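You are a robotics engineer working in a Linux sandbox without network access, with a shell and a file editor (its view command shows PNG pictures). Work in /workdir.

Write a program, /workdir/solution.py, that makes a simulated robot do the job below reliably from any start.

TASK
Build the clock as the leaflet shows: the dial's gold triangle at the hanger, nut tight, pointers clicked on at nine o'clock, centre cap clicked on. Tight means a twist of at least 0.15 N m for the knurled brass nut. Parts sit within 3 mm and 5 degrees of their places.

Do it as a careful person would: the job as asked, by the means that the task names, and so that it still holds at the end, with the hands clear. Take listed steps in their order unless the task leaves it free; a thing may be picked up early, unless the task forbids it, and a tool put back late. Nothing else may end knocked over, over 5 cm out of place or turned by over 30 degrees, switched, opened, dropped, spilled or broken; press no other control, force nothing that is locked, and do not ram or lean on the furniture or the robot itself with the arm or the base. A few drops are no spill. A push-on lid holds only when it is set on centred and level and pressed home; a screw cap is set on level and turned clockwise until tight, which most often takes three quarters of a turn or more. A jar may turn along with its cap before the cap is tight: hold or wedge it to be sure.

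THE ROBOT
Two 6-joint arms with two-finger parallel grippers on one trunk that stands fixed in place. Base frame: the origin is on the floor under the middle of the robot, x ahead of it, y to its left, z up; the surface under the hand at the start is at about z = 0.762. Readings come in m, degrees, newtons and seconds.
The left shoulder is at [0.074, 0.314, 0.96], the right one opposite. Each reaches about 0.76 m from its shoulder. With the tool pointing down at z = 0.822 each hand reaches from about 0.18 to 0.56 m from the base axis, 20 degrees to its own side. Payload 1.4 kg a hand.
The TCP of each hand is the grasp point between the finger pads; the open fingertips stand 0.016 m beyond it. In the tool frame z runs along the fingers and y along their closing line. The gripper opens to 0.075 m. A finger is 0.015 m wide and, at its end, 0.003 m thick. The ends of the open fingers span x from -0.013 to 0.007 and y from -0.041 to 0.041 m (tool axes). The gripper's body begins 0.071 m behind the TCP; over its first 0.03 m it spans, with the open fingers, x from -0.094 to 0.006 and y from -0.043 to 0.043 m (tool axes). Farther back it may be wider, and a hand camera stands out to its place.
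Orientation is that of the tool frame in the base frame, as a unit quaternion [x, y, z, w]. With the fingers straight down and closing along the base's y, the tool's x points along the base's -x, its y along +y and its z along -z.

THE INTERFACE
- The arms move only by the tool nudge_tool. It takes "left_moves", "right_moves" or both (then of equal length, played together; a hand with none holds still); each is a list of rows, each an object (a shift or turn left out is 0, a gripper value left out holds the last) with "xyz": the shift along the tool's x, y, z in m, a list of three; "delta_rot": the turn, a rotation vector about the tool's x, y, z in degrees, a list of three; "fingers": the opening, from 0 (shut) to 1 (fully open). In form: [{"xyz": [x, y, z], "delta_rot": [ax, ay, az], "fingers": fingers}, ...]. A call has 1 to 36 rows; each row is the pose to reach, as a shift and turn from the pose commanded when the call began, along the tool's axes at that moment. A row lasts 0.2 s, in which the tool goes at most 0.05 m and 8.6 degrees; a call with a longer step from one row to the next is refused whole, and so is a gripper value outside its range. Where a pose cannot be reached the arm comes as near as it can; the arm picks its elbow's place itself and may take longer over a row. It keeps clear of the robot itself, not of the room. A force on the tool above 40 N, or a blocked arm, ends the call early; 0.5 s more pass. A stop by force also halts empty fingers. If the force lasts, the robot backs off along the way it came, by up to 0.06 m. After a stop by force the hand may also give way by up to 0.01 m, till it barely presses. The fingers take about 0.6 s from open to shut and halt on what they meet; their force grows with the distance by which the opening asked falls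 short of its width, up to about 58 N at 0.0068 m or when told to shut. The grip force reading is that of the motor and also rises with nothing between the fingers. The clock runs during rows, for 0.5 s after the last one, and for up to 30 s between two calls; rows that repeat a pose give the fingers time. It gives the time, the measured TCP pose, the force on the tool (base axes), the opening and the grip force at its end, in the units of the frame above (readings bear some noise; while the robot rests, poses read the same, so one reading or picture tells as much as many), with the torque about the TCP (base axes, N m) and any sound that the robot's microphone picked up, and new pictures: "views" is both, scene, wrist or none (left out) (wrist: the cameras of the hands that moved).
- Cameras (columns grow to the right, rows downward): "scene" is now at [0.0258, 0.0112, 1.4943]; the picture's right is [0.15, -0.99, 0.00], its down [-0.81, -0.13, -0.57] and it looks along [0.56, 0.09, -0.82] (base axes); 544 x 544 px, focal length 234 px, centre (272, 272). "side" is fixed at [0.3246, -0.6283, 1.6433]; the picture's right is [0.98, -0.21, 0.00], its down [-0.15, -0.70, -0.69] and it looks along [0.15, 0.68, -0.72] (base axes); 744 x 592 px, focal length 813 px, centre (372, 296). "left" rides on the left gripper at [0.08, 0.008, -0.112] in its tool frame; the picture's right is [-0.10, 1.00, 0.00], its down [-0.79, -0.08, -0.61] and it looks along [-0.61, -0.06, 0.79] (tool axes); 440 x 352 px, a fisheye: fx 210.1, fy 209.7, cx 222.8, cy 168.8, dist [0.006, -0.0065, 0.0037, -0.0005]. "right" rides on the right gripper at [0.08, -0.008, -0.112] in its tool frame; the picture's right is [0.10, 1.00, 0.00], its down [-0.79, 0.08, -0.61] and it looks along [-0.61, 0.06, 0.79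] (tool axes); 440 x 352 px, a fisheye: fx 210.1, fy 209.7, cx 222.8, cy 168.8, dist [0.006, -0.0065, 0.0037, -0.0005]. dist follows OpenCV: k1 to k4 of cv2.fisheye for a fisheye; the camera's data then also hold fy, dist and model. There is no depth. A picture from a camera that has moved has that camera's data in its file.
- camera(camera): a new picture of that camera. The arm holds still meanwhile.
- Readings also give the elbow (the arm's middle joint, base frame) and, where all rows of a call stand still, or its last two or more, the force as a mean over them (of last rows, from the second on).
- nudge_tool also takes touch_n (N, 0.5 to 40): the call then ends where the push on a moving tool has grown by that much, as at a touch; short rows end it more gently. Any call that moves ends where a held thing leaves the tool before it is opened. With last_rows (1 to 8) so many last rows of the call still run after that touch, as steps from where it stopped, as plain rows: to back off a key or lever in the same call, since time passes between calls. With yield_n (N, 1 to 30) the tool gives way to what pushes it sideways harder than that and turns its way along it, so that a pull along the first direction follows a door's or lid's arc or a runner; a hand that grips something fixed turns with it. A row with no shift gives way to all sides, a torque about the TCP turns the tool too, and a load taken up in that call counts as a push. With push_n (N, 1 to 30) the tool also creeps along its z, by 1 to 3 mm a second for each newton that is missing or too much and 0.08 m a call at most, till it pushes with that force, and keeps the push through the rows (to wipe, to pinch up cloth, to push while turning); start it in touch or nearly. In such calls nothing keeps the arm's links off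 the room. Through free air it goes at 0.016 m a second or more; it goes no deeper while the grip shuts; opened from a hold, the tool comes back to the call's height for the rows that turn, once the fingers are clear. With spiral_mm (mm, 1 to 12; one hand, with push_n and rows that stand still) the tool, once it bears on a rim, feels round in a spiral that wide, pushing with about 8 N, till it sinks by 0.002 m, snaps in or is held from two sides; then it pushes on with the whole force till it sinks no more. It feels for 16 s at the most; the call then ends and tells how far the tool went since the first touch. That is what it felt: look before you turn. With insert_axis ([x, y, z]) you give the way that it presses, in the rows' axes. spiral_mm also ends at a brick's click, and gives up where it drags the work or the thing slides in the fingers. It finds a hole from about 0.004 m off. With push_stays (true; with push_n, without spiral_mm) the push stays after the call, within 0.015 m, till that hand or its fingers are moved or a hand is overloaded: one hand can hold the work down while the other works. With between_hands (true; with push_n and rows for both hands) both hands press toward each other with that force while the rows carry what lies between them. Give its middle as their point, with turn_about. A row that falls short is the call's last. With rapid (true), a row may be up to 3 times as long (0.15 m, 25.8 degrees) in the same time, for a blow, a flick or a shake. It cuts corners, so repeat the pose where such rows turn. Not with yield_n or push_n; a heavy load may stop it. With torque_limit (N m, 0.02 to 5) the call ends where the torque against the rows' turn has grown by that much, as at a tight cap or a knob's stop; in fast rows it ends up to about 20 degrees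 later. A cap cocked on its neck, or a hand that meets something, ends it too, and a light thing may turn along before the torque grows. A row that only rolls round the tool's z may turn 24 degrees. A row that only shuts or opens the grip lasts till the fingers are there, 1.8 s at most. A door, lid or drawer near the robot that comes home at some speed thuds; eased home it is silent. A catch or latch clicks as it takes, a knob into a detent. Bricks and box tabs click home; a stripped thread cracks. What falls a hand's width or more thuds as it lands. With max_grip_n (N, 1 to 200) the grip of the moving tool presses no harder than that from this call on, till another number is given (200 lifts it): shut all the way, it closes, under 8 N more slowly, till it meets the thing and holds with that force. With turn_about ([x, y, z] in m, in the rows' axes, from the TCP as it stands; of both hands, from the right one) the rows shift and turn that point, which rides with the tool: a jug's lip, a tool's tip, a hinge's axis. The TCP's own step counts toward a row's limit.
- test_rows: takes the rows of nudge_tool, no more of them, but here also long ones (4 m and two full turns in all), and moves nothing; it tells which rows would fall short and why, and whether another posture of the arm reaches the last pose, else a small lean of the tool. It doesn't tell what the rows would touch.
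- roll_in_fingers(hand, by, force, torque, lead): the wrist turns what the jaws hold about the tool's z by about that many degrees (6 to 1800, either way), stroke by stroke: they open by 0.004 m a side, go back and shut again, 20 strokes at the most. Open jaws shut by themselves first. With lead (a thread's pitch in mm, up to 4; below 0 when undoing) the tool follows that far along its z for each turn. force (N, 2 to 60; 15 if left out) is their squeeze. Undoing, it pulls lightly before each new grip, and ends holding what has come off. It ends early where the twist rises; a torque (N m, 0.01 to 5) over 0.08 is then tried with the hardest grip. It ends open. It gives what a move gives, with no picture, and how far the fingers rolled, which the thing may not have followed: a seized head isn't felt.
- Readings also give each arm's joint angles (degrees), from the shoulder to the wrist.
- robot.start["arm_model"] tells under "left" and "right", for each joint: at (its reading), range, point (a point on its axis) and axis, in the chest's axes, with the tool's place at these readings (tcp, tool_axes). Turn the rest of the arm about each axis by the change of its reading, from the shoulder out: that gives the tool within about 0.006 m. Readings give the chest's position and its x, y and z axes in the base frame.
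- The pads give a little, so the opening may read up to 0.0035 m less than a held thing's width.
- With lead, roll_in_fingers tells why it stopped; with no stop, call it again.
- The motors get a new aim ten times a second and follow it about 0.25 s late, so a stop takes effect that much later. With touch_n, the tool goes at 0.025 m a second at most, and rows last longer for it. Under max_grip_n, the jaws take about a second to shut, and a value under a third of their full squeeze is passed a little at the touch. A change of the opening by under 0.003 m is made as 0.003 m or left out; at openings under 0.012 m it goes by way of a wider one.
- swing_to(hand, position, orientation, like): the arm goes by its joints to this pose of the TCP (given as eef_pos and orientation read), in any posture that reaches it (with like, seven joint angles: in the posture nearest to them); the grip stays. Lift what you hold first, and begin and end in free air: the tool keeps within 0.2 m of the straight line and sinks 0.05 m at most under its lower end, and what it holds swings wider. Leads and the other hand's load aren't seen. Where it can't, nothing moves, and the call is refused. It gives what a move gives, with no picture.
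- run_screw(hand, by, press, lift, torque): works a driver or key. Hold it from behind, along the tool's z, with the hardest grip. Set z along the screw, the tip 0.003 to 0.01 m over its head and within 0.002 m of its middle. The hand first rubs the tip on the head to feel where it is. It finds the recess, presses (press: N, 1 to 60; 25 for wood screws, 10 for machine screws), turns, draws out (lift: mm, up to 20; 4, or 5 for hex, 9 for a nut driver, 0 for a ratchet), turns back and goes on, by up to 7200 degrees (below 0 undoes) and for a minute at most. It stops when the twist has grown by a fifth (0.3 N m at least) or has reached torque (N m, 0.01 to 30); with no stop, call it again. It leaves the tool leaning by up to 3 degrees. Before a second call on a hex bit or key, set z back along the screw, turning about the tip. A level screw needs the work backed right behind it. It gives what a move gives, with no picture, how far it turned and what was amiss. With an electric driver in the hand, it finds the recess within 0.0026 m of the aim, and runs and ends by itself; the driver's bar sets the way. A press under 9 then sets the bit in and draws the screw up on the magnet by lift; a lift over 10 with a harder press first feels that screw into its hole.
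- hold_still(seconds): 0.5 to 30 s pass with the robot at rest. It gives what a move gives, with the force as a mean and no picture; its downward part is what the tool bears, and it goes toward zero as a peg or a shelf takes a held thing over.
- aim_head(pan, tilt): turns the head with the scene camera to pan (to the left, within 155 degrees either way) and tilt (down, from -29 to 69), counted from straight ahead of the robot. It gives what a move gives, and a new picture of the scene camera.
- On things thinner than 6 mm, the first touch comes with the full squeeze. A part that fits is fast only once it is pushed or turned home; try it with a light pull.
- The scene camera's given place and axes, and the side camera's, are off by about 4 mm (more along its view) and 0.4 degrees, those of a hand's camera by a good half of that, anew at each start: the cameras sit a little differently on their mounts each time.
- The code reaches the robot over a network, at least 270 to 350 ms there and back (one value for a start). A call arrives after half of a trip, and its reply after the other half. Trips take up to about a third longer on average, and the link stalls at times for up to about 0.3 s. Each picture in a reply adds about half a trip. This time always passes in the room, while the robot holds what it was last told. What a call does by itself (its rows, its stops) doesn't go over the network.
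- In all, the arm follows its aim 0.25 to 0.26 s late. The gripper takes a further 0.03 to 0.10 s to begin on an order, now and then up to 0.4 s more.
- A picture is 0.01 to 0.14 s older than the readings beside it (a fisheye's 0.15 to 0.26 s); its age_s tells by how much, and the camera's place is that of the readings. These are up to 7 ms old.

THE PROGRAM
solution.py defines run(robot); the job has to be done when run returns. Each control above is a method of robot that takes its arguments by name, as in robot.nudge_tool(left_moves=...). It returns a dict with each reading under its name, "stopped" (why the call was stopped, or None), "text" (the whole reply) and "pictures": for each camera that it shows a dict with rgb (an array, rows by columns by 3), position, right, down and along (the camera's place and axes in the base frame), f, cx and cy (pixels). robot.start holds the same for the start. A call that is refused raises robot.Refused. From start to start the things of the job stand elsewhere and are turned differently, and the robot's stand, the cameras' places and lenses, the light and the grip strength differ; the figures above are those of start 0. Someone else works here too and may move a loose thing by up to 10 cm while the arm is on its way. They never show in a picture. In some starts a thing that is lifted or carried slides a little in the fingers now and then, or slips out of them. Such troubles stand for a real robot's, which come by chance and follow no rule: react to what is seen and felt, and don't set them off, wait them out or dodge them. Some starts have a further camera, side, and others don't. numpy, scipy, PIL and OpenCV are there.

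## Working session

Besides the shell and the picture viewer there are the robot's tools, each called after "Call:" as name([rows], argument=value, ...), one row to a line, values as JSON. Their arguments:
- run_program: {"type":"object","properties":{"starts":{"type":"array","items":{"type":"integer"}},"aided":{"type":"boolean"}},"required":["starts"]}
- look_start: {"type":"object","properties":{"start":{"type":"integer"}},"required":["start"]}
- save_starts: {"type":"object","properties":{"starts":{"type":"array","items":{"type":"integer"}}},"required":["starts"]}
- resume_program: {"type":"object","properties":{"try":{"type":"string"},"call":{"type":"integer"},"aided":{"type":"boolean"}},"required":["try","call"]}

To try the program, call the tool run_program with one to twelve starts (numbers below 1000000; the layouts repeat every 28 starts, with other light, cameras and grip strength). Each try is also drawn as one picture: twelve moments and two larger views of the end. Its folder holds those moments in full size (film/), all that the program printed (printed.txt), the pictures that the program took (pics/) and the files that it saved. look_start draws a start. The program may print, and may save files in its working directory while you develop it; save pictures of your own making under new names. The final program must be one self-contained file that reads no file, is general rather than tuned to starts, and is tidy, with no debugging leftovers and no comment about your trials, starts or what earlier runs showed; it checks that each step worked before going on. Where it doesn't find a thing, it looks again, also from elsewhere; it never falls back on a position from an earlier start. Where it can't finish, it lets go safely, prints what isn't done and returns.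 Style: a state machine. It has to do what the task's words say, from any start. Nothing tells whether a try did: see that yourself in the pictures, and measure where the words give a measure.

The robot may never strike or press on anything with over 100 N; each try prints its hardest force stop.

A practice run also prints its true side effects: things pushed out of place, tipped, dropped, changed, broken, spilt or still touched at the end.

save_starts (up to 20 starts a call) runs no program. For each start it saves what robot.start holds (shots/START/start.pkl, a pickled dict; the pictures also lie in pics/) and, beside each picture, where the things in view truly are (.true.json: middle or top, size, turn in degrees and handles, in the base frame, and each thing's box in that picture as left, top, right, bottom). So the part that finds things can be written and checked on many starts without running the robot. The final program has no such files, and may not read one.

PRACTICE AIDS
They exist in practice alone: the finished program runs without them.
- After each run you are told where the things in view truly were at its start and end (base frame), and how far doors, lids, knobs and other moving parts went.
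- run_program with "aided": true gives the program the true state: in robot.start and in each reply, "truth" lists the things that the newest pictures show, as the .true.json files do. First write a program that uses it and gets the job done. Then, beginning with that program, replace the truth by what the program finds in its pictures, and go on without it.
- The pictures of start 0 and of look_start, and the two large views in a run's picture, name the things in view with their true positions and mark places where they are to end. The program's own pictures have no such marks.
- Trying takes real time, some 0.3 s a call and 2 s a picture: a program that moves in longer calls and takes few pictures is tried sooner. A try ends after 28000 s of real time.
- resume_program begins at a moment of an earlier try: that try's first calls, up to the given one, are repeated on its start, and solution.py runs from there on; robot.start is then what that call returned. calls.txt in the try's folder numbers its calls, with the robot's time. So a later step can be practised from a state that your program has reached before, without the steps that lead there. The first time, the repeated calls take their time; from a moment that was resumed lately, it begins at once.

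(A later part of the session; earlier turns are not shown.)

```bash
cd /workdir && wc -l src/* && awk 'length>120{print FILENAME":"FNR}' src/* && cat build.sh && cat sol_bench.py && cat bench.py
```

```text
   119 src/01_geometry.py
   147 src/02_solids.py
   304 src/03_pictures.py
    64 src/04_survey.py
   263 src/05_arm.py
   183 src/06_world.py
    87 src/07_parts.py
   653 src/08_job.py
   435 src/09_job2.py
  2255 total
src/08_job.py:348
#!/bin/bash
# build.sh [dev]
cd /workdir; cat src/0*.py > clock.py
if [ "$1" = final ]; then cp clock.py solution.py; fi
import sys,os,re
sys.path.insert(0,'/workdir')
import bench
from bench import SP,DI,WA,NU,HO,MI,CA
SCRIPTS={
0:[(WA,[('C',-.03,.13,0,.1)]),(CA,[('B',0,0,85,.05),('C',-.06,.11,30,.1)])],
1:[(HO,[('B',0,.03,85,.05),('C',-.03,.12,0,.1)]),(CA,[('C',-.02,.1,0,.14)])],
2:[(MI,[('B',0,.03,85,.05),('C',-.05,.12,30,.1)]),(CA,[('B',0,.02,85,.05)])],
3:[(HO,[('B',.04,-.05,0,.06)]),(NU,[('B',0,.02,85,.05),('C',-.05,.12,0,.1)])],
4:[(CA,[('C',-.06,.12,85,.05),('B',0,.02,30,.1),('C',-.02,.1,0,.15)])],
5:[(SP,[('C',-.03,.12,0,.1)]),(MI,[('B',-.03,-.015,10,.08),('B',.03,-.04,0,.12)])],
6:[(SP,[]),(DI,[]),(WA,[('C',-.03,.04,0,.05)]),(CA,[('C',0,.095,0,.14)])],
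7:[(MI,[('C',-.06,.13,85,.05)]),(DI,[1])],
8:[(HO,[('C',-.06,.13,85,.05),('B',0,0,0,.14),('B',0,0,40,.14)])],
}
def run(robot):
    n=int(re.search(r'start(\d+)',os.getcwd())[1])
    bench.go(robot,SCRIPTS[n],limit=2700)
"""drop bench: scripted parts, emulated drops"""
import dev,re,os
from dev import *
from dev import print
import clock as C
# drop: (where, dx, dy, roll, height)
def spot(j,where,dx,dy):
    w=j.world
    if where=='B': p=apply(j.board.pose,[dx,dy,0])
    elif where=='C': p=j.shaft+[dx,dy*j.arm.sign,0]
    return w.ground(p*[1,1,0]+UP,-UP)
def emulate(j,spec):
    arm=j.arm; where,dx,dy,roll,h=spec; g=spot(j,where,dx,dy); part=arm.pose@arm.load; T=None
    az=np.degrees(np.arctan2(arm.pose[1,2],arm.pose[0,2])); axis=part[:3,0] if j.part.angle is not None else toward(az)
    for r in (roll,roll*.85,roll*.7,0):
        for yaw in (0,20,-20,40,-40,60,-60):
            for sg in (1,-1):
                R=about_z(arm.radial(g)-az+yaw)@rotation(axis*np.radians(sg*r))@arm.pose[:3,:3]; X=frame(g+h*UP-R@arm.load[:3,3],R)
                low=corners(placed(at_origin(gripper(.03)+[CAMERA_BODY]),X))[:,2].min(); X=shifted(X,max(0,max(g[2],BOARD_TOP+.015)+.008-low)*UP)
                top=shifted(aloft(X),.03*UP*(r>50))
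                if T is None and arm.bend([top,X]) and j.clearance(X)>.008: T,A,used=X,top,r
    if T is None: T=A=aloft(arm.pose); used=-1
    j.rise(arm); arm.glide(A); arm.move(T); w=arm.opening
    arm.relax(w+.012,rows=5); print('   DROPPED',j.name,spec,'roll',used,'at',apply(arm.pose,arm.load[:3,3])*1e3); dev.say('drop',j.name,spec)
    arm.move(A); arm.relax(0,rows=5); raise Stopped('emulated drop')
def go(robot,script,limit):
    drops={n:list(d) for n,d in script}; old=C.Job.step
    def step(j,state):
        if state=='thread' and drops[j.name] and slant(frame(R=lean(0,j.grasp[0]))@j.arm.load)<12:
            print('== INHAND',j.name,'call',S['calls'],'t',j.world.time); j.tries.clear(); S['state']='bench'; emulate(j,drops[j.name].pop(0))
        if state=='watch' and j.name=='dial' and 'dialdrop' in S:
            if S['dialdrop']: raise Stop
            S['dialdrop']=1; j.arm.relax(.02,rows=5); j.arm.move(shifted(j.arm.pose,-.03*j.arm.pose[:3,2])); j.arm.relax(0,rows=5); raise Stopped('emulated drop')
        if state=='run_down_nut': state='done'
        if state=='give_up':
            dev.both('GAVE UP',j.name)
            if len(j.todo)>1 and j.name not in('spacer','dial'):
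                if j.arm.part: j.withdraw(j.arm)
                j.todo.pop(0); j.tipped=False; j.tries.clear(); j.world.clicked=False; return 'choose'
        if state=='recover' and j.tries[j.name]>3: return 'give_up'
        return old(j,state)
    C.Job.step=step
    init=C.Job.__init__
    def __init__(j,robot): init(j,robot); j.todo=[n for n,_ in script]
    C.Job.__init__=__init__
    if dict(script).get('dial'): S['dialdrop']=0
    dev.go(robot,verbose=True,limit=limit)
SP,DI,WA,NU,HO,MI,CA=PARTS
```

```bash
cd /workdir && cat src/08_job.py
```

```text
# ---------------------------------------------------------------- the job

Lead = namedtuple('Lead', 'score place findings')   # where a lost part may be, with a finding for each way it can lie


class Moves:
    """What the states share: where the work stands, and the moves and looks they are made of."""

    def __init__(self, robot):
        self.world = World(robot)
        self.clock = self.world.clock
        self.todo = list(PARTS)
        self.faults = []                      # what is on but not right, and cannot be undone
        self.tries = Counter()
        self.arm = None                       # the hand at work
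        self.grasp = None                     # its tilt, and its azimuth at the shaft
        self.taken_at = None                  # the thing from which it took the part, and its pose over that
        self.lost_at = None                   # where a missing part was last known to be
        self.tipped = False                   # whether it was found lying on its side
        self.strokes = None                   # tilt, first and last azimuth of a stroke round the nut
        self.play = np.eye(2) * 0.0008 ** 2   # covariance of the dial's place about the shaft
        for name, part in PARTS.items():
            self.world.things[part.board].parts[name] = part.home

    @property
    def name(self):
        return self.todo[0] if self.todo else 'clock'

    @property
    def part(self):
        return PARTS[self.name]

    @property
    def board(self):
        return self.world.things[self.part.board]

    @property
    def holder(self):
        """The thing on or beside which the part lies; None while it is held or missing."""
        return next((thing for thing in self.world.things.values() if self.name in thing.parts), None)

    @property
    def threaded(self):
        return self.holder is self.clock and np.hypot(*self.clock.parts[self.name][:2, 3]) < 0.005

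    @property
    def astray(self):
        """Whether the part lies neither on its peg nor on the shaft."""
        return not self.threaded and not np.array_equal(self.holder.parts[self.name], self.part.home)

    @property
    def benched(self):
        """Whether the part lies down on the bench, not on the thing that is its landmark."""
        return extent(self.name, self.holder.place(self.name))[1] < self.holder.height - 0.004

    @property
    def width(self):
        return THICKNESS[self.name] if self.tipped else self.part.width

    @property
    def opening(self):
        """How far the fingers open to take the part."""
        return self.width + (0.013 if self.astray else 0.02)

    @property
    def waiting(self):
        """Whether the part has yet to click."""
        return self.name in CLICKING and not self.world.clicked

    @property
    def shaft(self):
        return self.clock.pose[:3, 3]

    @property
    def dial_angle(self):
        return heading(inv(self.world.hanger.pose) @ self.clock.pose)

    @property
    def twelve(self):
        return heading(self.clock.pose) - self.dial_angle / 2

    @property
    def variation(self):
        """0 at first, then 1 and -1 in turn: a step that failed is tried a little differently."""
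        return (0, 1, -1)[self.tries[self.name] % 3]

    def on_shaft(self, height):
        return self.shaft + height * UP

    def off_its_hour(self, pose):
        """The turn that a pointer at this pose still needs."""
        return wrap(self.twelve + self.part.angle - heading(pose))

    def count(self, what, most):
        self.tries[what] += 1
        if self.tries[what] > most:
            raise Trouble(f'{most} {what} were not enough')

    # ---- getting about

    def rise(self, arm):
        """Takes the hand up to travelling height, and a little nearer if it cannot go straight up."""
        if apply(arm.pose, CORNER)[2] < TRAVEL_HEIGHT - 0.008:
            back = -toward(arm.radial(arm.pose[:3, 3]))
            goals = [shifted(aloft(arm.pose), by * back) for by in (0, 0.01, 0.02, 0.04)]
            arm.move(max(goals, key=lambda goal: arm.bend([goal], margin=1) > 0))

    def park(self, arm):
        goal = frame([0.25, 0.46 * arm.sign, 1.0], lean(0, 0))
        if np.linalg.norm(arm.pose[:3, 3] - goal[:3, 3]) > 0.07:
            self.rise(arm)
            arm.glide(goal)

    def take_over(self, arm):
        """Makes this the hand at work, with the other one out of its way."""
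        self.park(self.world.other(arm))
        self.arm = arm
        self.rise(arm)

    def overlook(self, arm, swing=0, back=0.02, height=0.09):
        """Takes the open hand to where its camera sees the whole clock, swing degrees round from straight on."""
        azimuth = arm.radial(self.shaft) + swing
        for more, tilt in ((0, 40), (0.01, 45), (0.025, 48), (0.04, 50), (0.06, 50)):
            post = frame(self.on_shaft(height) - (back + more) * toward(azimuth), lean(azimuth, tilt))
            if arm.bend([post]) > 38:
                break
        self.rise(arm)
        arm.glide(post, FULL_OPENING)
        arm.relax()

    # ---- looking

    def find(self, wanted, again=False):
        """Finds things, given with their patches, from the head, which is turned if need be."""
        for arm in self.world.arms:
            self.park(arm)
        wanted = dict(wanted)
        for pan in (0, 20, -20):
            shot = Shot(self.world.call('aim_head', pan=pan, tilt=55)['pictures']['scene'])
            for name in list(wanted):
                thing = self.world.things[name]
                pose = locate(shot, wanted[name], thing.pose if again else None)
                if pose is not None:
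                    self.world.settle(thing, pose)
                    del wanted[name]
            if not wanted:
                return
        raise NotSeen(f'the {" and the ".join(wanted)} cannot be seen from the head')

    def holds(self, arm):
        return abs(arm.opening - self.width + 0.001) < 0.0035

    def find_part(self, arm, shot, guess, shift, degrees):
        """Measures the part; if its outline fits badly, it is also tried higher, lower and turned."""
        def measure(pose):
            return self.world.measure(arm, shot, SHAPES[self.name], pose, shift, degrees)

        found = measure(guess)
        if found.share < 0.8:
            turns = [0] if self.part.angle is None else range(-28, 29, 7)
            other = best(measure(shifted(turned(guess, guess[:3, 3], about_z(turn)), up * UP))
                         for turn in turns for up in (0, -0.0025, 0.0025))
            if other.merit > found.merit + 6:
                return other
        return found

    def check_load(self, arm, shot):
        """Measures how the part sits in the fingers; returns the share of its outline that was found."""
        if not self.holds(arm):
            raise Trouble('it has left the fingers')
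        found = self.find_part(arm, shot, arm.pose @ arm.load, (0.0001, 0.001, 0.001), 3)
        if found.share > 0.4:
            arm.load = inv(arm.pose) @ found.pose
        return found.share

    def fit_dial(self, arm, shot, guess, span):
        """Measures the dial, with x toward the triangle if that shows."""
        found = self.world.measure(arm, shot, SHAPES['dial'], guess, 0.01, (5, 5, 1), span)
        for _ in range(2):
            angle, _ = triangle_angle(shot, inv(arm.pose @ arm.camera) @ found.pose)
            found = self.world.measure(arm, shot, SHAPES['dial'], found.pose @ frame(R=about_z(angle)),
                                       0.005, 3, dots=DIAL_DOTS)
        return found

    def see_dial(self, arm, guess, span=0):
        """The dial's pose. Seen from low down its outline changes much with its tilt, so several are tried."""
        across = unit(np.cross(UP, (guess - arm.pose @ arm.camera)[:3, 3]))
        for wider, enough in ((0, 0.68 if span else 0.6), (4, 0.62), (9, 0.5)):
            shot, findings = arm.shoot(), []
            for tip in (0, 4, -4, 8, -8):
                start = turned(guess, guess[:3, 3], rotation(np.radians(tip) * across))
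                findings.append(self.fit_dial(arm, shot, start, span + wider))
                if best(findings).share > (0.85 if span + wider else 0.7):
                    break
            if best(findings).share > enough:
                return best(findings).pose
        raise NotSeen(f'the dial does not show in the {arm.side} camera')

    def note_dial(self, pose):
        """Turns the clock's frame to the triangle of a dial at this pose, which has to lie flat on the spacer."""
        pose, seat = inv(self.world.hanger.pose) @ pose, PARTS['dial'].seat * UP
        self.clock.parts['dial'], self.clock.solids = frame(seat), SHAFT
        self.world.tie(self.clock, self.world.hanger, heading(pose))
        self.world.loosen(self.clock, 0.0007, 3)
        if abs(pose[2, 3] - seat[2]) > 0.009 or slant(pose) > 5:
            raise Trouble('the dial does not lie flat on the spacer')

    def read_dial(self, arm):
        """Looks at the dial from above and returns its angle from the hanger."""
        for swing in (0, 25, -25):
            self.overlook(arm, swing + 10 * self.variation, back=0.04)
            self.note_dial(self.see_dial(arm, self.clock.place('dial'), span=5))
            shot, fit = self.world.sight(arm, self.clock, span=3)
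            angle, match = triangle_angle(shot, fit.pose @ self.clock.parts['dial'])
            if match > 0.25 and abs(angle) < 3:
                return self.dial_angle
        raise NotSeen('the gold triangle does not show')

    def centre_dial(self, arm, shot):
        """The dial's hole is wide, so the shaft is measured against the dial, which serves as the landmark."""
        if 'dial' not in self.clock.parts or 'hour pointer' in self.clock.parts:
            return
        _, share, pose, _ = self.world.measure(arm, shot, SHAFT, self.clock.pose, (0.0001, 0.002, 0.0002), 0.1)
        self.play += np.eye(2) * 0.0001 ** 2
        line = apply(inv(self.clock.pose) @ arm.pose, arm.camera[:3, 3])
        across = unit(np.array([-line[1], line[0]]))
        miss, spread = across @ (inv(self.clock.pose) @ pose)[:2, 3], across @ self.play @ across + 0.0002 ** 2
        if share > 0.5 and abs(miss) < 0.0006 + 2.5 * np.sqrt(spread):
            gain = self.play @ across / spread
            self.play -= np.outer(gain, across @ self.play)
            shift = np.r_[gain * miss, 0]
            self.clock.parts['dial'] = shifted(self.clock.parts['dial'], -shift)
            arm.bias[:3] -= self.clock.pose[:3, :3] @ shift

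    def find_shaft(self, arm):
        """Measures afresh, from two sides, where the shaft stands in the dial's hole."""
        self.play = np.eye(2) * 0.0008 ** 2
        for swing in (-30, 30):
            self.overlook(arm, swing, back=0.01, height=0.08)
            self.centre_dial(arm, self.world.sight(arm, self.clock, span=5)[0])

    def survey_part(self, arm):
        """Looks over the clock and returns the part's pose in the clock's frame."""
        for swing in (0, 25, -25):
            self.overlook(arm, swing + 10 * self.variation, back=0.01, height=0.08)
            shot, _ = self.world.sight(arm, self.clock, span=5)
            guess = self.clock.place(self.name)
            _, share, pose, _ = self.find_part(arm, shot, guess, (0.0003, 0.001, 0.002), (0.5, 0.5, 5))
            if self.name == 'spacer':
                # Black on black shows no edge, but the spacer hides the foot of the brass bush.
                to_camera = inv(arm.pose @ arm.camera)
                front = 0.0039 * unit(inv(to_camera)[:3, 3] - self.shaft) * [1, 1, 0]
                probes = apply(to_camera, [self.on_shaft(height) + front for height in (0.001, 0.012)])
                foot, brass = sample(shot.light, shot.project(probes)[None])[0] @ [1, 0, -1]
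                share = 1 - foot / max(brass, 1e-3)
            if share > (0.3 if self.part.angle is None else 0.6):
                return inv(self.clock.pose) @ pose
        self.miss()

    # ---- looking for a lost part

    def forget(self):
        """Notes that the part may no longer be where it was thought to lie."""
        holder = self.holder
        self.lost_at = holder.place(self.name)[:3, 3]
        del holder.parts[self.name]

    def miss(self):
        holder = self.holder
        self.forget()
        raise NotSeen(f'it does not show on the {holder.name}')

    def peer(self, place, swing, closely=False):
        """Takes a hand to where its camera sees a place, from swing degrees off straight on; returns the arm."""
        arm = min(self.world.arms, key=lambda arm: abs(arm.radial(place)))
        azimuth, landmark = arm.radial(place) + swing, self.world.nearest(place)
        posts = [pinch(place + up * UP - back * toward(azimuth), azimuth, tilt)
                 for back, up in ((0, 0.045), (0.03, 0.05), (0.06, 0.06)) for tilt in (26, 38) if closely]
        posts += [aloft(frame(place - back * toward(azimuth), lean(azimuth, 25))) for back in (0.09, 0.14, 0.19)]
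        for post in posts:
            if arm.bend([aloft(post), post]) > 40 and self.clearance(shifted(post, -0.015 * UP)) > 0.02:
                self.take_over(arm)
                arm.glide(aloft(post), 0.04)
                with suppress(NotSeen):
                    self.world.sight(arm, landmark, span=9)
                if closely:
                    arm.move(post)
                    with suppress(NotSeen):
                        self.world.sight(arm, landmark, span=3, learn=False)
                return arm
        raise OutOfReach('no hand camera can get there')

    def leads(self, arm, shot):
        """Patches of the part's colour that nothing known accounts for and that its shape fits, the best first."""
        eye, material = arm.pose @ arm.camera, SHAPES[self.name][0].material
        known = self.world.surroundings(arm) + [(TRIANGLE, inv(eye) @ thing.place('dial'))
                                                for thing in self.world.things.values() if 'dial' in thing.parts]
        known = [body for body in known if body[0].material in (material, 'robot')]
        free = 1 - cv2.dilate(silhouette(shot, known, np.s_[0:, 0:]), np.ones((3, 3)))
        free *= shot.inside(np.moveaxis(np.indices(free.shape)[::-1], 0, -1))
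        masks = [cv2.morphologyEx((likeness(shot, material) > level) * free, cv2.MORPH_CLOSE, np.ones((3, 3)))
                 for level in (1, 1.5, 2)]
        leads = [self.follow_up(arm, Stain(shot, contour, free)) for mask in masks
                 for contour in cv2.findContours(mask, cv2.RETR_LIST, cv2.CHAIN_APPROX_NONE)[0]
                 if 15 < cv2.contourArea(contour) < 3000]
        return sorted((lead for lead in leads if lead.score > 0.45), key=lambda lead: -lead.score)

    def follow_up(self, arm, stain):
        """Fits the part to a patch in each way that it can lie, on the ground there or round the shaft."""
        eye, solids = arm.pose @ arm.camera, SHAPES[self.name]
        ray = eye[:3, :3] @ stain.shot.ray(stain.middle)
< truncated lines 313-380 >
...lace and the arm's is corrected instead.
        """
        holder, expected = self.holder, self.holder.place(self.name)
        _, share, pose, _ = self.fit_loose(arm, arm.shoot(), expected, span, (0.3, 0.3, 6))
        if share > 0.45:
            drift = (pose - expected)[:3, 3] * guide
            arm.bias[:3] -= drift
            holder.parts[self.name] = inv(holder.pose) @ frame(pose[:3, 3] - drift, pose[:3, :3])
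        return share

    # ---- handling

    def clearance(self, T):
        """How far a hand that comes down to this pose stays from the clock, and from the dial on its stand."""
        stand, points = self.world.things['dial board'], apply(T, HAND_POINTS)
        columns = [(apply(stand.pose, PARTS['dial'].home[:3, 3] + DIAL_THICKNESS * UP),
                    DIAL_RADIUS if 'dial' in stand.parts else 0.03)]
        if not self.threaded:
            on = self.clock.parts
            columns += [(self.on_shaft(SHAFT_TOP), 0.005),
                        (self.on_shaft(0.01), DIAL_RADIUS) if 'dial' in on else (self.shaft, 0.06)]
            columns += [(point, 0.002) for name in CLICKING if name in on and name != self.name
                        for point in corners(placed(at_origin(SHAPES[name][1:]), self.clock.place(name)))]
        return min([np.maximum(np.hypot(*(points - top)[:, :2].T) - radius, points[:, 2] - top[2]).min()
                    for top, radius in columns if top[2] > points[:, 2].min() + 0.004], default=np.inf)

    def footing(self, T):
        """How far the fingertips, as they close at this pose, stay from what stands round the part."""
        points = apply(T, [(x, side * y, z) for x, z in FINGER_END for side in (1, -1)
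                           for y in np.linspace(self.width / 2, self.opening / 2 + 0.004, 3)])
        bodies = [body for body in self.world.obstacles() if body[0] is not SHAPES[self.name][0]]
        return min(solid.gap(apply(inv(pose), points)) for solid, pose in bodies
                   if apply(pose, solid.points)[:, 2].max() > points[:, 2].min() - 0.001)

    def at_part(self, azimuth, tilt, height=0):
        """The tool's pose for taking the part, or a height over that."""
        pose, half, hold = self.holder.place(self.name), THICKNESS[self.name] / 2, self.part.hold
        if self.astray:
            hold = max(hold, 0.0018)
        if self.part.angle is not None and over_blade(heading(pose) - azimuth):
            hold += 0.0008
        return pinch(apply(pose, half * UP) + (hold - half + height) * UP, azimuth, tilt)

    def approaches(self, arm):
        """Azimuths at which an arm might take the part and bring it to the shaft, with a cost, the best first."""
        source, ahead = self.holder.place(self.name), arm.radial(self.shaft)
        options = []
        for swing, leeway in product(range(-68, 69, 4), (30, 0) if self.astray else (30,)):
            there, here, cost = arm.radial(source[:3, 3]) + swing, 0, 0.1 * abs(swing)
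            if self.tipped:
                cost += abs(wrap(2 * (heading(source) - there))) / 2    # the fingers close on its faces
            elif self.part.angle is not None:
                blade = wrap(heading(source) - there)
                wanted = wrap(self.twelve + self.part.angle - blade - ahead)
                here = np.clip(wanted, -leeway, leeway)
                cost += 0.15 * abs(here) + 0.5 * abs(wanted - here) + 25 * over_blade(blade)
            if self.astray:
                cost += 10000 * max(0.004 - self.footing(self.at_part(there, 35)), 0) - 0.1 * swing * self.variation
            options.append((cost, there, ahead + here))
        return sorted(set(options))

    def plan(self, arm):
        """A score, the tilt, and the azimuths at the part and at the shaft, at which an arm moves it best."""
        place, options = self.holder.place(self.name)[:3, 3], []
        for cost, there, here in self.approaches(arm):
            for tilt in range(26, 49 if self.benched else 53, 2):
                ends = pinch(place, there, tilt), pinch(self.on_shaft(self.part.seat), here, tilt)
                room = self.clearance(ends[0])
                bend = room > 0.008 and arm.bend([aloft(T) for T in ends]) and arm.bend(ends)
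                if bend:
                    score = min(bend, 56 + 7 * self.variation) - 0.5 * tilt - 2 * max(tilt - 44, 0)
                    options.append((score - cost - 1000 * max(0.03 - room, 0), tilt, there, here))
            if len(options) > 20:
                break
        return max(options, default=(-np.inf, 0, 0, 0))

    def touch_ground(self, arm):
        """Sets the fingertips down beside a loose part; that tells the hand's height."""
        place = self.holder.place(self.name)[:3, 3]
        ground = self.world.ground(place + 0.02 * UP, -UP)[2]
        arm.move(shifted(arm.pose, (ground - 0.008 - apply(arm.pose, CORNER)[2]) * UP), step=0.002, strain=0)
        error, line = ground - apply(arm.pose, CORNER)[2], place - apply(arm.pose, arm.camera[:3, 3])
        if error < -0.006:
            raise Trouble('something is under the fingers')
        arm.bias[:3] += line * error / line[2]    # along the line of sight, so that the picture still fits

    def pick_up(self, arm, load):
        """Notes that the fingers hold the part, at this pose in the tool frame."""
        if not self.holds(arm):
            raise Trouble(f'the fingers closed to {arm.opening * 1000:.0f} mm')
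        holder = self.holder
        self.taken_at = holder, inv(holder.pose) @ arm.pose
        if holder is not self.clock:
            self.world.loosen(holder, 0.001, 0.5)
        arm.part, arm.load, self.tries['threadings'] = self.name, load, 0
        del holder.parts[self.name]

    def lay(self, height, angle):
        """Notes that the part lies on the shaft, at this height and angle."""
        droop = DROOP if self.part.angle is not None and self.waiting else 0
        self.clock.parts[self.name] = frame(height * UP, about_z(angle) @ about_y(droop))

    def put_down(self, arm, height):
        self.lay(height, heading(inv(self.clock.pose) @ arm.pose @ arm.load))
        arm.part = None

    def let_go(self, arm, lift=0.02):
        arm.relax()
        arm.relax(self.part.width + 0.015, rows=3)
        arm.move(shifted(arm.pose, lift * UP), step=0.005)

    def withdraw(self, arm):
        """Opens the fingers, draws the hand back along them and takes it up."""
        arm.part = None
        for opening in (self.width + 0.005, self.width + 0.017):
            arm.relax(max(arm.opening, opening), rows=3)
        if apply(arm.pose, CORNER)[2] < TRAVEL_HEIGHT - 0.008:
            arm.move(shifted(arm.pose, -0.045 * arm.pose[:3, 2]), step=0.006)
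        self.rise(arm)

    def over_spot(self, arm, board):
        """The pose at which the held part, as nearly upright as the hand can turn it, meets a board's free spot."""
        spot, options = apply(board.pose, FREE_SPOTS[board.name]), []
        for swing, tilt, roll in product(range(-40, 41, 20), range(20, 49, 4), range(-50, 51, 5)):
            T = frame(R=about_z(arm.radial(spot) + swing) @ about_x(roll) @ lean(0, tilt))
            options.append((slant(T @ arm.load) + 0.3 * abs(tilt - self.grasp[0]) + 0.05 * abs(swing), T))
        hand = gripper(round(arm.opening, 4))
        for _, T in sorted(options, key=lambda option: option[0]):
            middle, lowest = extent(self.name, T @ arm.load)
            tips, body = (corners(placed(at_origin(solids), T))[:, 2].min()
                          for solids in (hand[:4], hand[4:] + [CAMERA_BODY]))
            T = shifted(T, spot - np.r_[middle[:2], min(lowest, tips)])
            if body > min(lowest, tips) + 0.004 and self.clearance(T) > 0.01 and arm.bend([aloft(T), T]):
                return T
        raise OutOfReach('there is no room to lay it out')

    def lower(self, arm, look, joints, doubt):
        """Lowers the held part round the shaft.

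        Where it lands on a ledge, it is lifted and tried at the likeliest place that is left.
        doubt is how far off its measured place may be, along the arm and across it.
        """
        azimuth = arm.radial(self.shaft)
        places = np.mgrid[-20:21, -20:21].reshape(2, -1).T * 0.0002
        chance = np.exp(-0.5 * np.sum((places / doubt) ** 2, 1))

        def where():
            return (apply(arm.pose, arm.load[:3, 3]) - self.shaft) @ about_z(azimuth)

        def pulse(shift):
            arm.pulse(shift, azimuth, arm.load[:3, 3], look, joints)

        for _ in range(12):
            touches = self.sink(places[chance.argmax()], where, pulse, arm.kicks[joints])
            ledge = where()[2]
            if ledge < self.part.rest + 0.002:
                return
            for touch in touches:
                chance *= 1 - 0.6 * np.exp(-0.5 * np.sum((places - touch) ** 2, 1) / slack(self.part, ledge) ** 2)
            for _ in range(5):
                if where()[2] < ledge + 0.0008:
                    pulse(np.array([0, 0, 0.0015]))
            look(closely=True)
        raise Trouble('it does not go down the shaft')

    def sink(self, aim, where, pulse, kicks):
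        """Pulses the held part down at a place about the shaft's axis; returns where it would go no lower."""
        part, learned = self.part, kicks.copy()
        lowest, touches, steers = where()[2], [], 0
        while where()[2] > part.rest + 0.001:
            at = where()
            room, steer = slack(part, at[2]), np.clip(0.85 * (aim - at[:2]), -0.003, 0.003)
            if len(touches) >= (3 if min(abs(at[2] - top) for top in [part.rest, *LEDGES]) < 0.002 else 8):
                kicks[:] = learned    # it was not friction that held the joints back
                break
            if np.abs(aim - at[:2]).max() > room and steers < (10 if at[2] > SHAFT_TOP + 0.001 else 3):
                steers += 1
                pulse(steer)
                continue
            pulse(np.r_[steer, -min(at[2] - part.rest, 3.3 * room)])
            touches, steers = touches + [where()[:2]], 0
            if where()[2] < lowest - 0.0004:
                lowest, touches, learned = where()[2], [], kicks.copy()
        return touches

    def bear_down(self, arm, point, most):
        """Presses a point of the tool down ever harder till the part clicks, leaning a little outward."""
        at, way = arm.link, 0.15 * toward(arm.radial(self.shaft)) - UP
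        for force in (6, 11, *range(15, most + 1, 3)):
            if not self.world.clicked:
                with suppress(Stopped, OutOfReach):
                    arm.play([at + arm.strain_for(force * way, point)] * 3)
        with suppress(Stopped):
            arm.play([at] * 3)

    def turn(self, arm, start, by):
        """Turns the hand about the shaft till it is at an angle to a start pose, bearing down lightly."""
        axis, now = self.on_shaft(self.part.rest), wrap(heading(arm.pose) - heading(start))
        arc = [turned(start, axis, about_z(a)) for a in np.linspace(now, by, int(abs(by - now) / 4.5) + 2)[1:]]
        arm.follow(arc, strain=arm.strain_for(-2.5 * UP, apply(inv(start), axis)))

    def sweep(self, arm):
        """A score, the tilt, and the first and last azimuth of an arm's best stroke round the nut."""
        options, ahead = [], arm.radial(self.shaft)
        for tilt in (28, 32, 36, 40, 44):
            first, last = (max([a for a in range(0, most + 1, 5) if least < arm.bend(
                [pinch(self.on_shaft(height), ahead + way * a, tilt) for height in (0.014, 0.03)])], default=-50)
                for way, most, least in ((1, 50, 54), (-1, 55, 42)))
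            options.append((first + last - 1.5 * tilt, tilt, ahead + first, ahead - last))
        return max(options)

    def at_nut(self, azimuth, above):
        foot = self.clock.parts['nut'][2, 3]
        return pinch(self.on_shaft(max(foot + 0.0005, 0.014) + above), azimuth, self.strokes[0])

    def go_to_nut(self):
        """Brings the hand that can turn the nut farthest over it."""
        arm = max(self.world.arms, key=self.sweep)
        self.take_over(arm)
        self.overlook(arm)
        self.world.sight(arm, self.clock, span=9)
        self.strokes = _, first, last = self.sweep(arm)[1:]
        if first - last < 30:
            raise OutOfReach('neither hand can turn it')
        arm.move(self.at_nut(arm.radial(self.shaft), 0.02), self.part.width + 0.015)
        self.centre_dial(arm, self.world.sight(arm, self.clock)[0])
        return first, last

    def stroke(self, first, last, grip, steps=1):
        """Takes the nut at one azimuth, turns it to the other in steps and lets go.

        Returns the number of the step at which its twist ended the turn, or None.
        """
        world, arm, part = self.world, self.arm, self.part

        def look():
            world.sight(arm, self.clock, learn=False)

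        now = np.degrees(np.arctan2(arm.pose[1, 2], arm.pose[0, 2]))
        way = np.linspace(now, first, int(abs(first - now) / 7) + 2)
        arm.follow([self.at_nut(azimuth, 0.011) for azimuth in way], part.width + 0.015)
        world.loosen(self.clock, 0.0002, 1)
        self.centre_dial(arm, world.sight(arm, self.clock)[0])
        arm.move(self.at_nut(first, 0.001), step=0.004)
        look()
        arm.servo(CORNER, apply(self.at_nut(first, 0), CORNER), look, first, (0.002, 0.0016, 0.0013))
        arm.relax(0, rows=5, max_grip_n=grip)
        start, tight_at = arm.pose, None
        for step in range(1, steps + 1):
            if not self.holds(arm):
                raise Trouble(f'the fingers closed to {arm.opening * 1000:.0f} mm')
            self.turn(arm, start, (last - first) * step / steps)
            if steps > 1 and arm.torque[2] > TWIST:
                tight_at = step
                break
        foot = self.clock.parts['nut'][2, 3] + PITCH * wrap(heading(arm.pose) - heading(start)) / 360
        self.clock.parts['nut'] = frame(max(part.seat, foot) * UP)
        self.let_go(arm, lift=0.011)
        return tight_at

    def rub(self, arm, by):
        """Turns the dial with the backs of the shut fingers on its rim."""
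        centre = self.on_shaft(PARTS['dial'].seat + DIAL_THICKNESS / 2)
        azimuth = arm.radial(centre) - by / 2
        run_up = azimuth - 3 * np.sign(by)    # takes up the joints' slack before the touch
        arm.glide(aloft(at_rim(centre, run_up, 0.015)), 0)
        self.world.sight(arm, self.clock, span=5)
        arm.move(at_rim(centre, run_up, 0.012))
        arm.move(at_rim(centre, azimuth, 0.003), step=0.003, strain=0)
        arm.move(at_rim(centre, azimuth, 0), step=0.002, strain=arm.strain_for(1.5 * toward(azimuth), CORNER))
        arc = [at_rim(centre, azimuth + a, -0.001) for a in np.linspace(0, by, int(abs(by) / 3) + 3)[1:]]
        arm.follow(arc, strain=arm.strain_for(1.5 * toward(azimuth + by / 2), CORNER))
        arm.move(at_rim(centre, azimuth + by, 0.012), step=0.004, strain=0)
```

```bash
cd /workdir && sed -n 305,392p src/08_job.py
```

```text
                 for contour in cv2.findContours(mask, cv2.RETR_LIST, cv2.CHAIN_APPROX_NONE)[0]
                 if 15 < cv2.contourArea(contour) < 3000]
        return sorted((lead for lead in leads if lead.score > 0.45), key=lambda lead: -lead.score)

    def follow_up(self, arm, stain):
        """Fits the part to a patch in each way that it can lie, on the ground there or round the shaft."""
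        eye, solids = arm.pose @ arm.camera, SHAPES[self.name]
        ray = eye[:3, :3] @ stain.shot.ray(stain.middle)
        grounds = [self.world.ground(eye[:3, 3], ray)]
        if np.linalg.norm(grounds[0] - eye[:3, 3]) > 0.42:
            return Lead(0, grounds[0], [])
        seat = self.on_shaft(self.part.rest)
        level = grounds[0] + ray * (seat[2] - grounds[0][2]) / ray[2]
        grounds += [level] * int(np.linalg.norm(level - seat) < 0.03)

        def match(ground, R):
            middle, lowest = extent(self.name, frame(R=R))
            return stain.match(solids, inv(eye) @ frame(ground + ray * (middle[2] - lowest) / ray[2] - middle, R))

        matches = [max((match(*guess) for guess in product(grounds, turns)), key=lambda pair: pair[0])
                   for turns in attitudes(self.name)]
        findings = [self.fit_loose(arm, stain.shot, eye @ T) for _, T in matches]
        overlap, T = max(matches, key=lambda pair: pair[0])
        return Lead(overlap * np.sqrt(best(findings).share), extent(self.name, eye @ T)[0], findings)

    def fit_loose(self, arm, shot, pose, span=0, degrees=(4, 4, 8)):
        """Measures a loose part within span degrees of a pose; its height is taken as known."""
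        eye, solids = arm.pose @ arm.camera, SHAPES[self.name]
        if span:
            seen = search(shot, at_origin(solids), inv(eye) @ pose, self.world.surroundings(arm, solids), span)
            line = eye[:3, :3] @ seen[:3, 3]
            pose = frame(eye[:3, 3] + line * (pose - eye)[2, 3] / line[2], pose[:3, :3])
        found = self.world.measure(arm, shot, solids, pose, (0.003, 0.003, 0.0002), degrees)
        ray = unit((pose - eye)[:3, 3])
        found.spread[:3, :3] += 0.01 ** 2 * np.outer(ray, ray)   # one picture leaves the distance open
        return found

    def examine(self, lead):
        """Looks closely at a lead from two sides; returns the pose of the part that both pictures bear out."""
        views, latest = [], lead.findings
        for swing in (-22, 22):
            arm = self.peer(lead.place, swing + 10 * self.variation, closely=True)
            shot = arm.shoot()
            rivals = [each.findings for each in self.leads(arm, shot) if np.linalg.norm(each.place - lead.place) < 0.035]
            views.append(list(zip([self.fit_loose(arm, shot, found.pose, 5) for found in latest], *rivals)))
            latest = [best(way) for way in views[-1]]
            if best(latest).share < (0.4 if rivals else 0.7):
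                raise NotSeen('there is nothing there')
        upright, *others = (best(fuse(a, b) for a, b in product(*way)) for way in zip(*views))
        found = best([upright._replace(merit=upright.merit + 8)] + others)
        if found.share < (0.5 if self.name == 'cap' else 0.65):
            raise NotSeen('it is something else')
        return found.pose

    def note_part(self, pose):
        """Notes that the missing part has been found in about this pose."""
        part, home = self.part, self.board.pose @ self.part.home
        self.tipped = 45 < slant(pose) < 135
        if slant(pose) < 7:
            pose = frame(pose[:3, 3], about_z(heading(pose)))
        if np.hypot(*(pose[:2, 3] - self.shaft[:2])) < 0.005:
            self.lay(max(part.rest, pose[2, 3] - self.shaft[2] - 0.002), heading(inv(self.clock.pose) @ pose))
        elif np.hypot(*(pose - home)[:2, 3]) < 0.003 and slant(pose) < 7:
            turn = 0 if part.angle is None else heading(inv(home) @ pose)
            self.board.parts[self.name] = part.home @ frame(R=about_z(turn)) if abs(turn) > 3 else part.home
        else:
            middle, lowest = extent(self.name, pose)
            drops = [self.world.ground(middle + 0.03 * UP + 0.006 * toward(azimuth), -UP, size=0)[2] - lowest
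                     for azimuth in range(0, 360, 60)]
            holder = self.world.nearest(middle)
            holder.parts[self.name] = inv(holder.pose) @ shifted(pose, min(drops, key=abs) * UP)

    def see_loose(self, arm, span=0, guide=False):
        """Measures a part that lies loose; returns the share of its outline that was found.

        As a guide, the part keeps its place and the arm's is corrected instead.
        """
        holder, expected = self.holder, self.holder.place(self.name)
        _, share, pose, _ = self.fit_loose(arm, arm.shoot(), expected, span, (0.3, 0.3, 6))
        if share > 0.45:
            drift = (pose - expected)[:3, 3] * guide
            arm.bias[:3] -= drift
            holder.parts[self.name] = inv(holder.pose) @ frame(pose[:3, 3] - drift, pose[:3, :3])
        return share

    # ---- handling

    def clearance(self, T):
```

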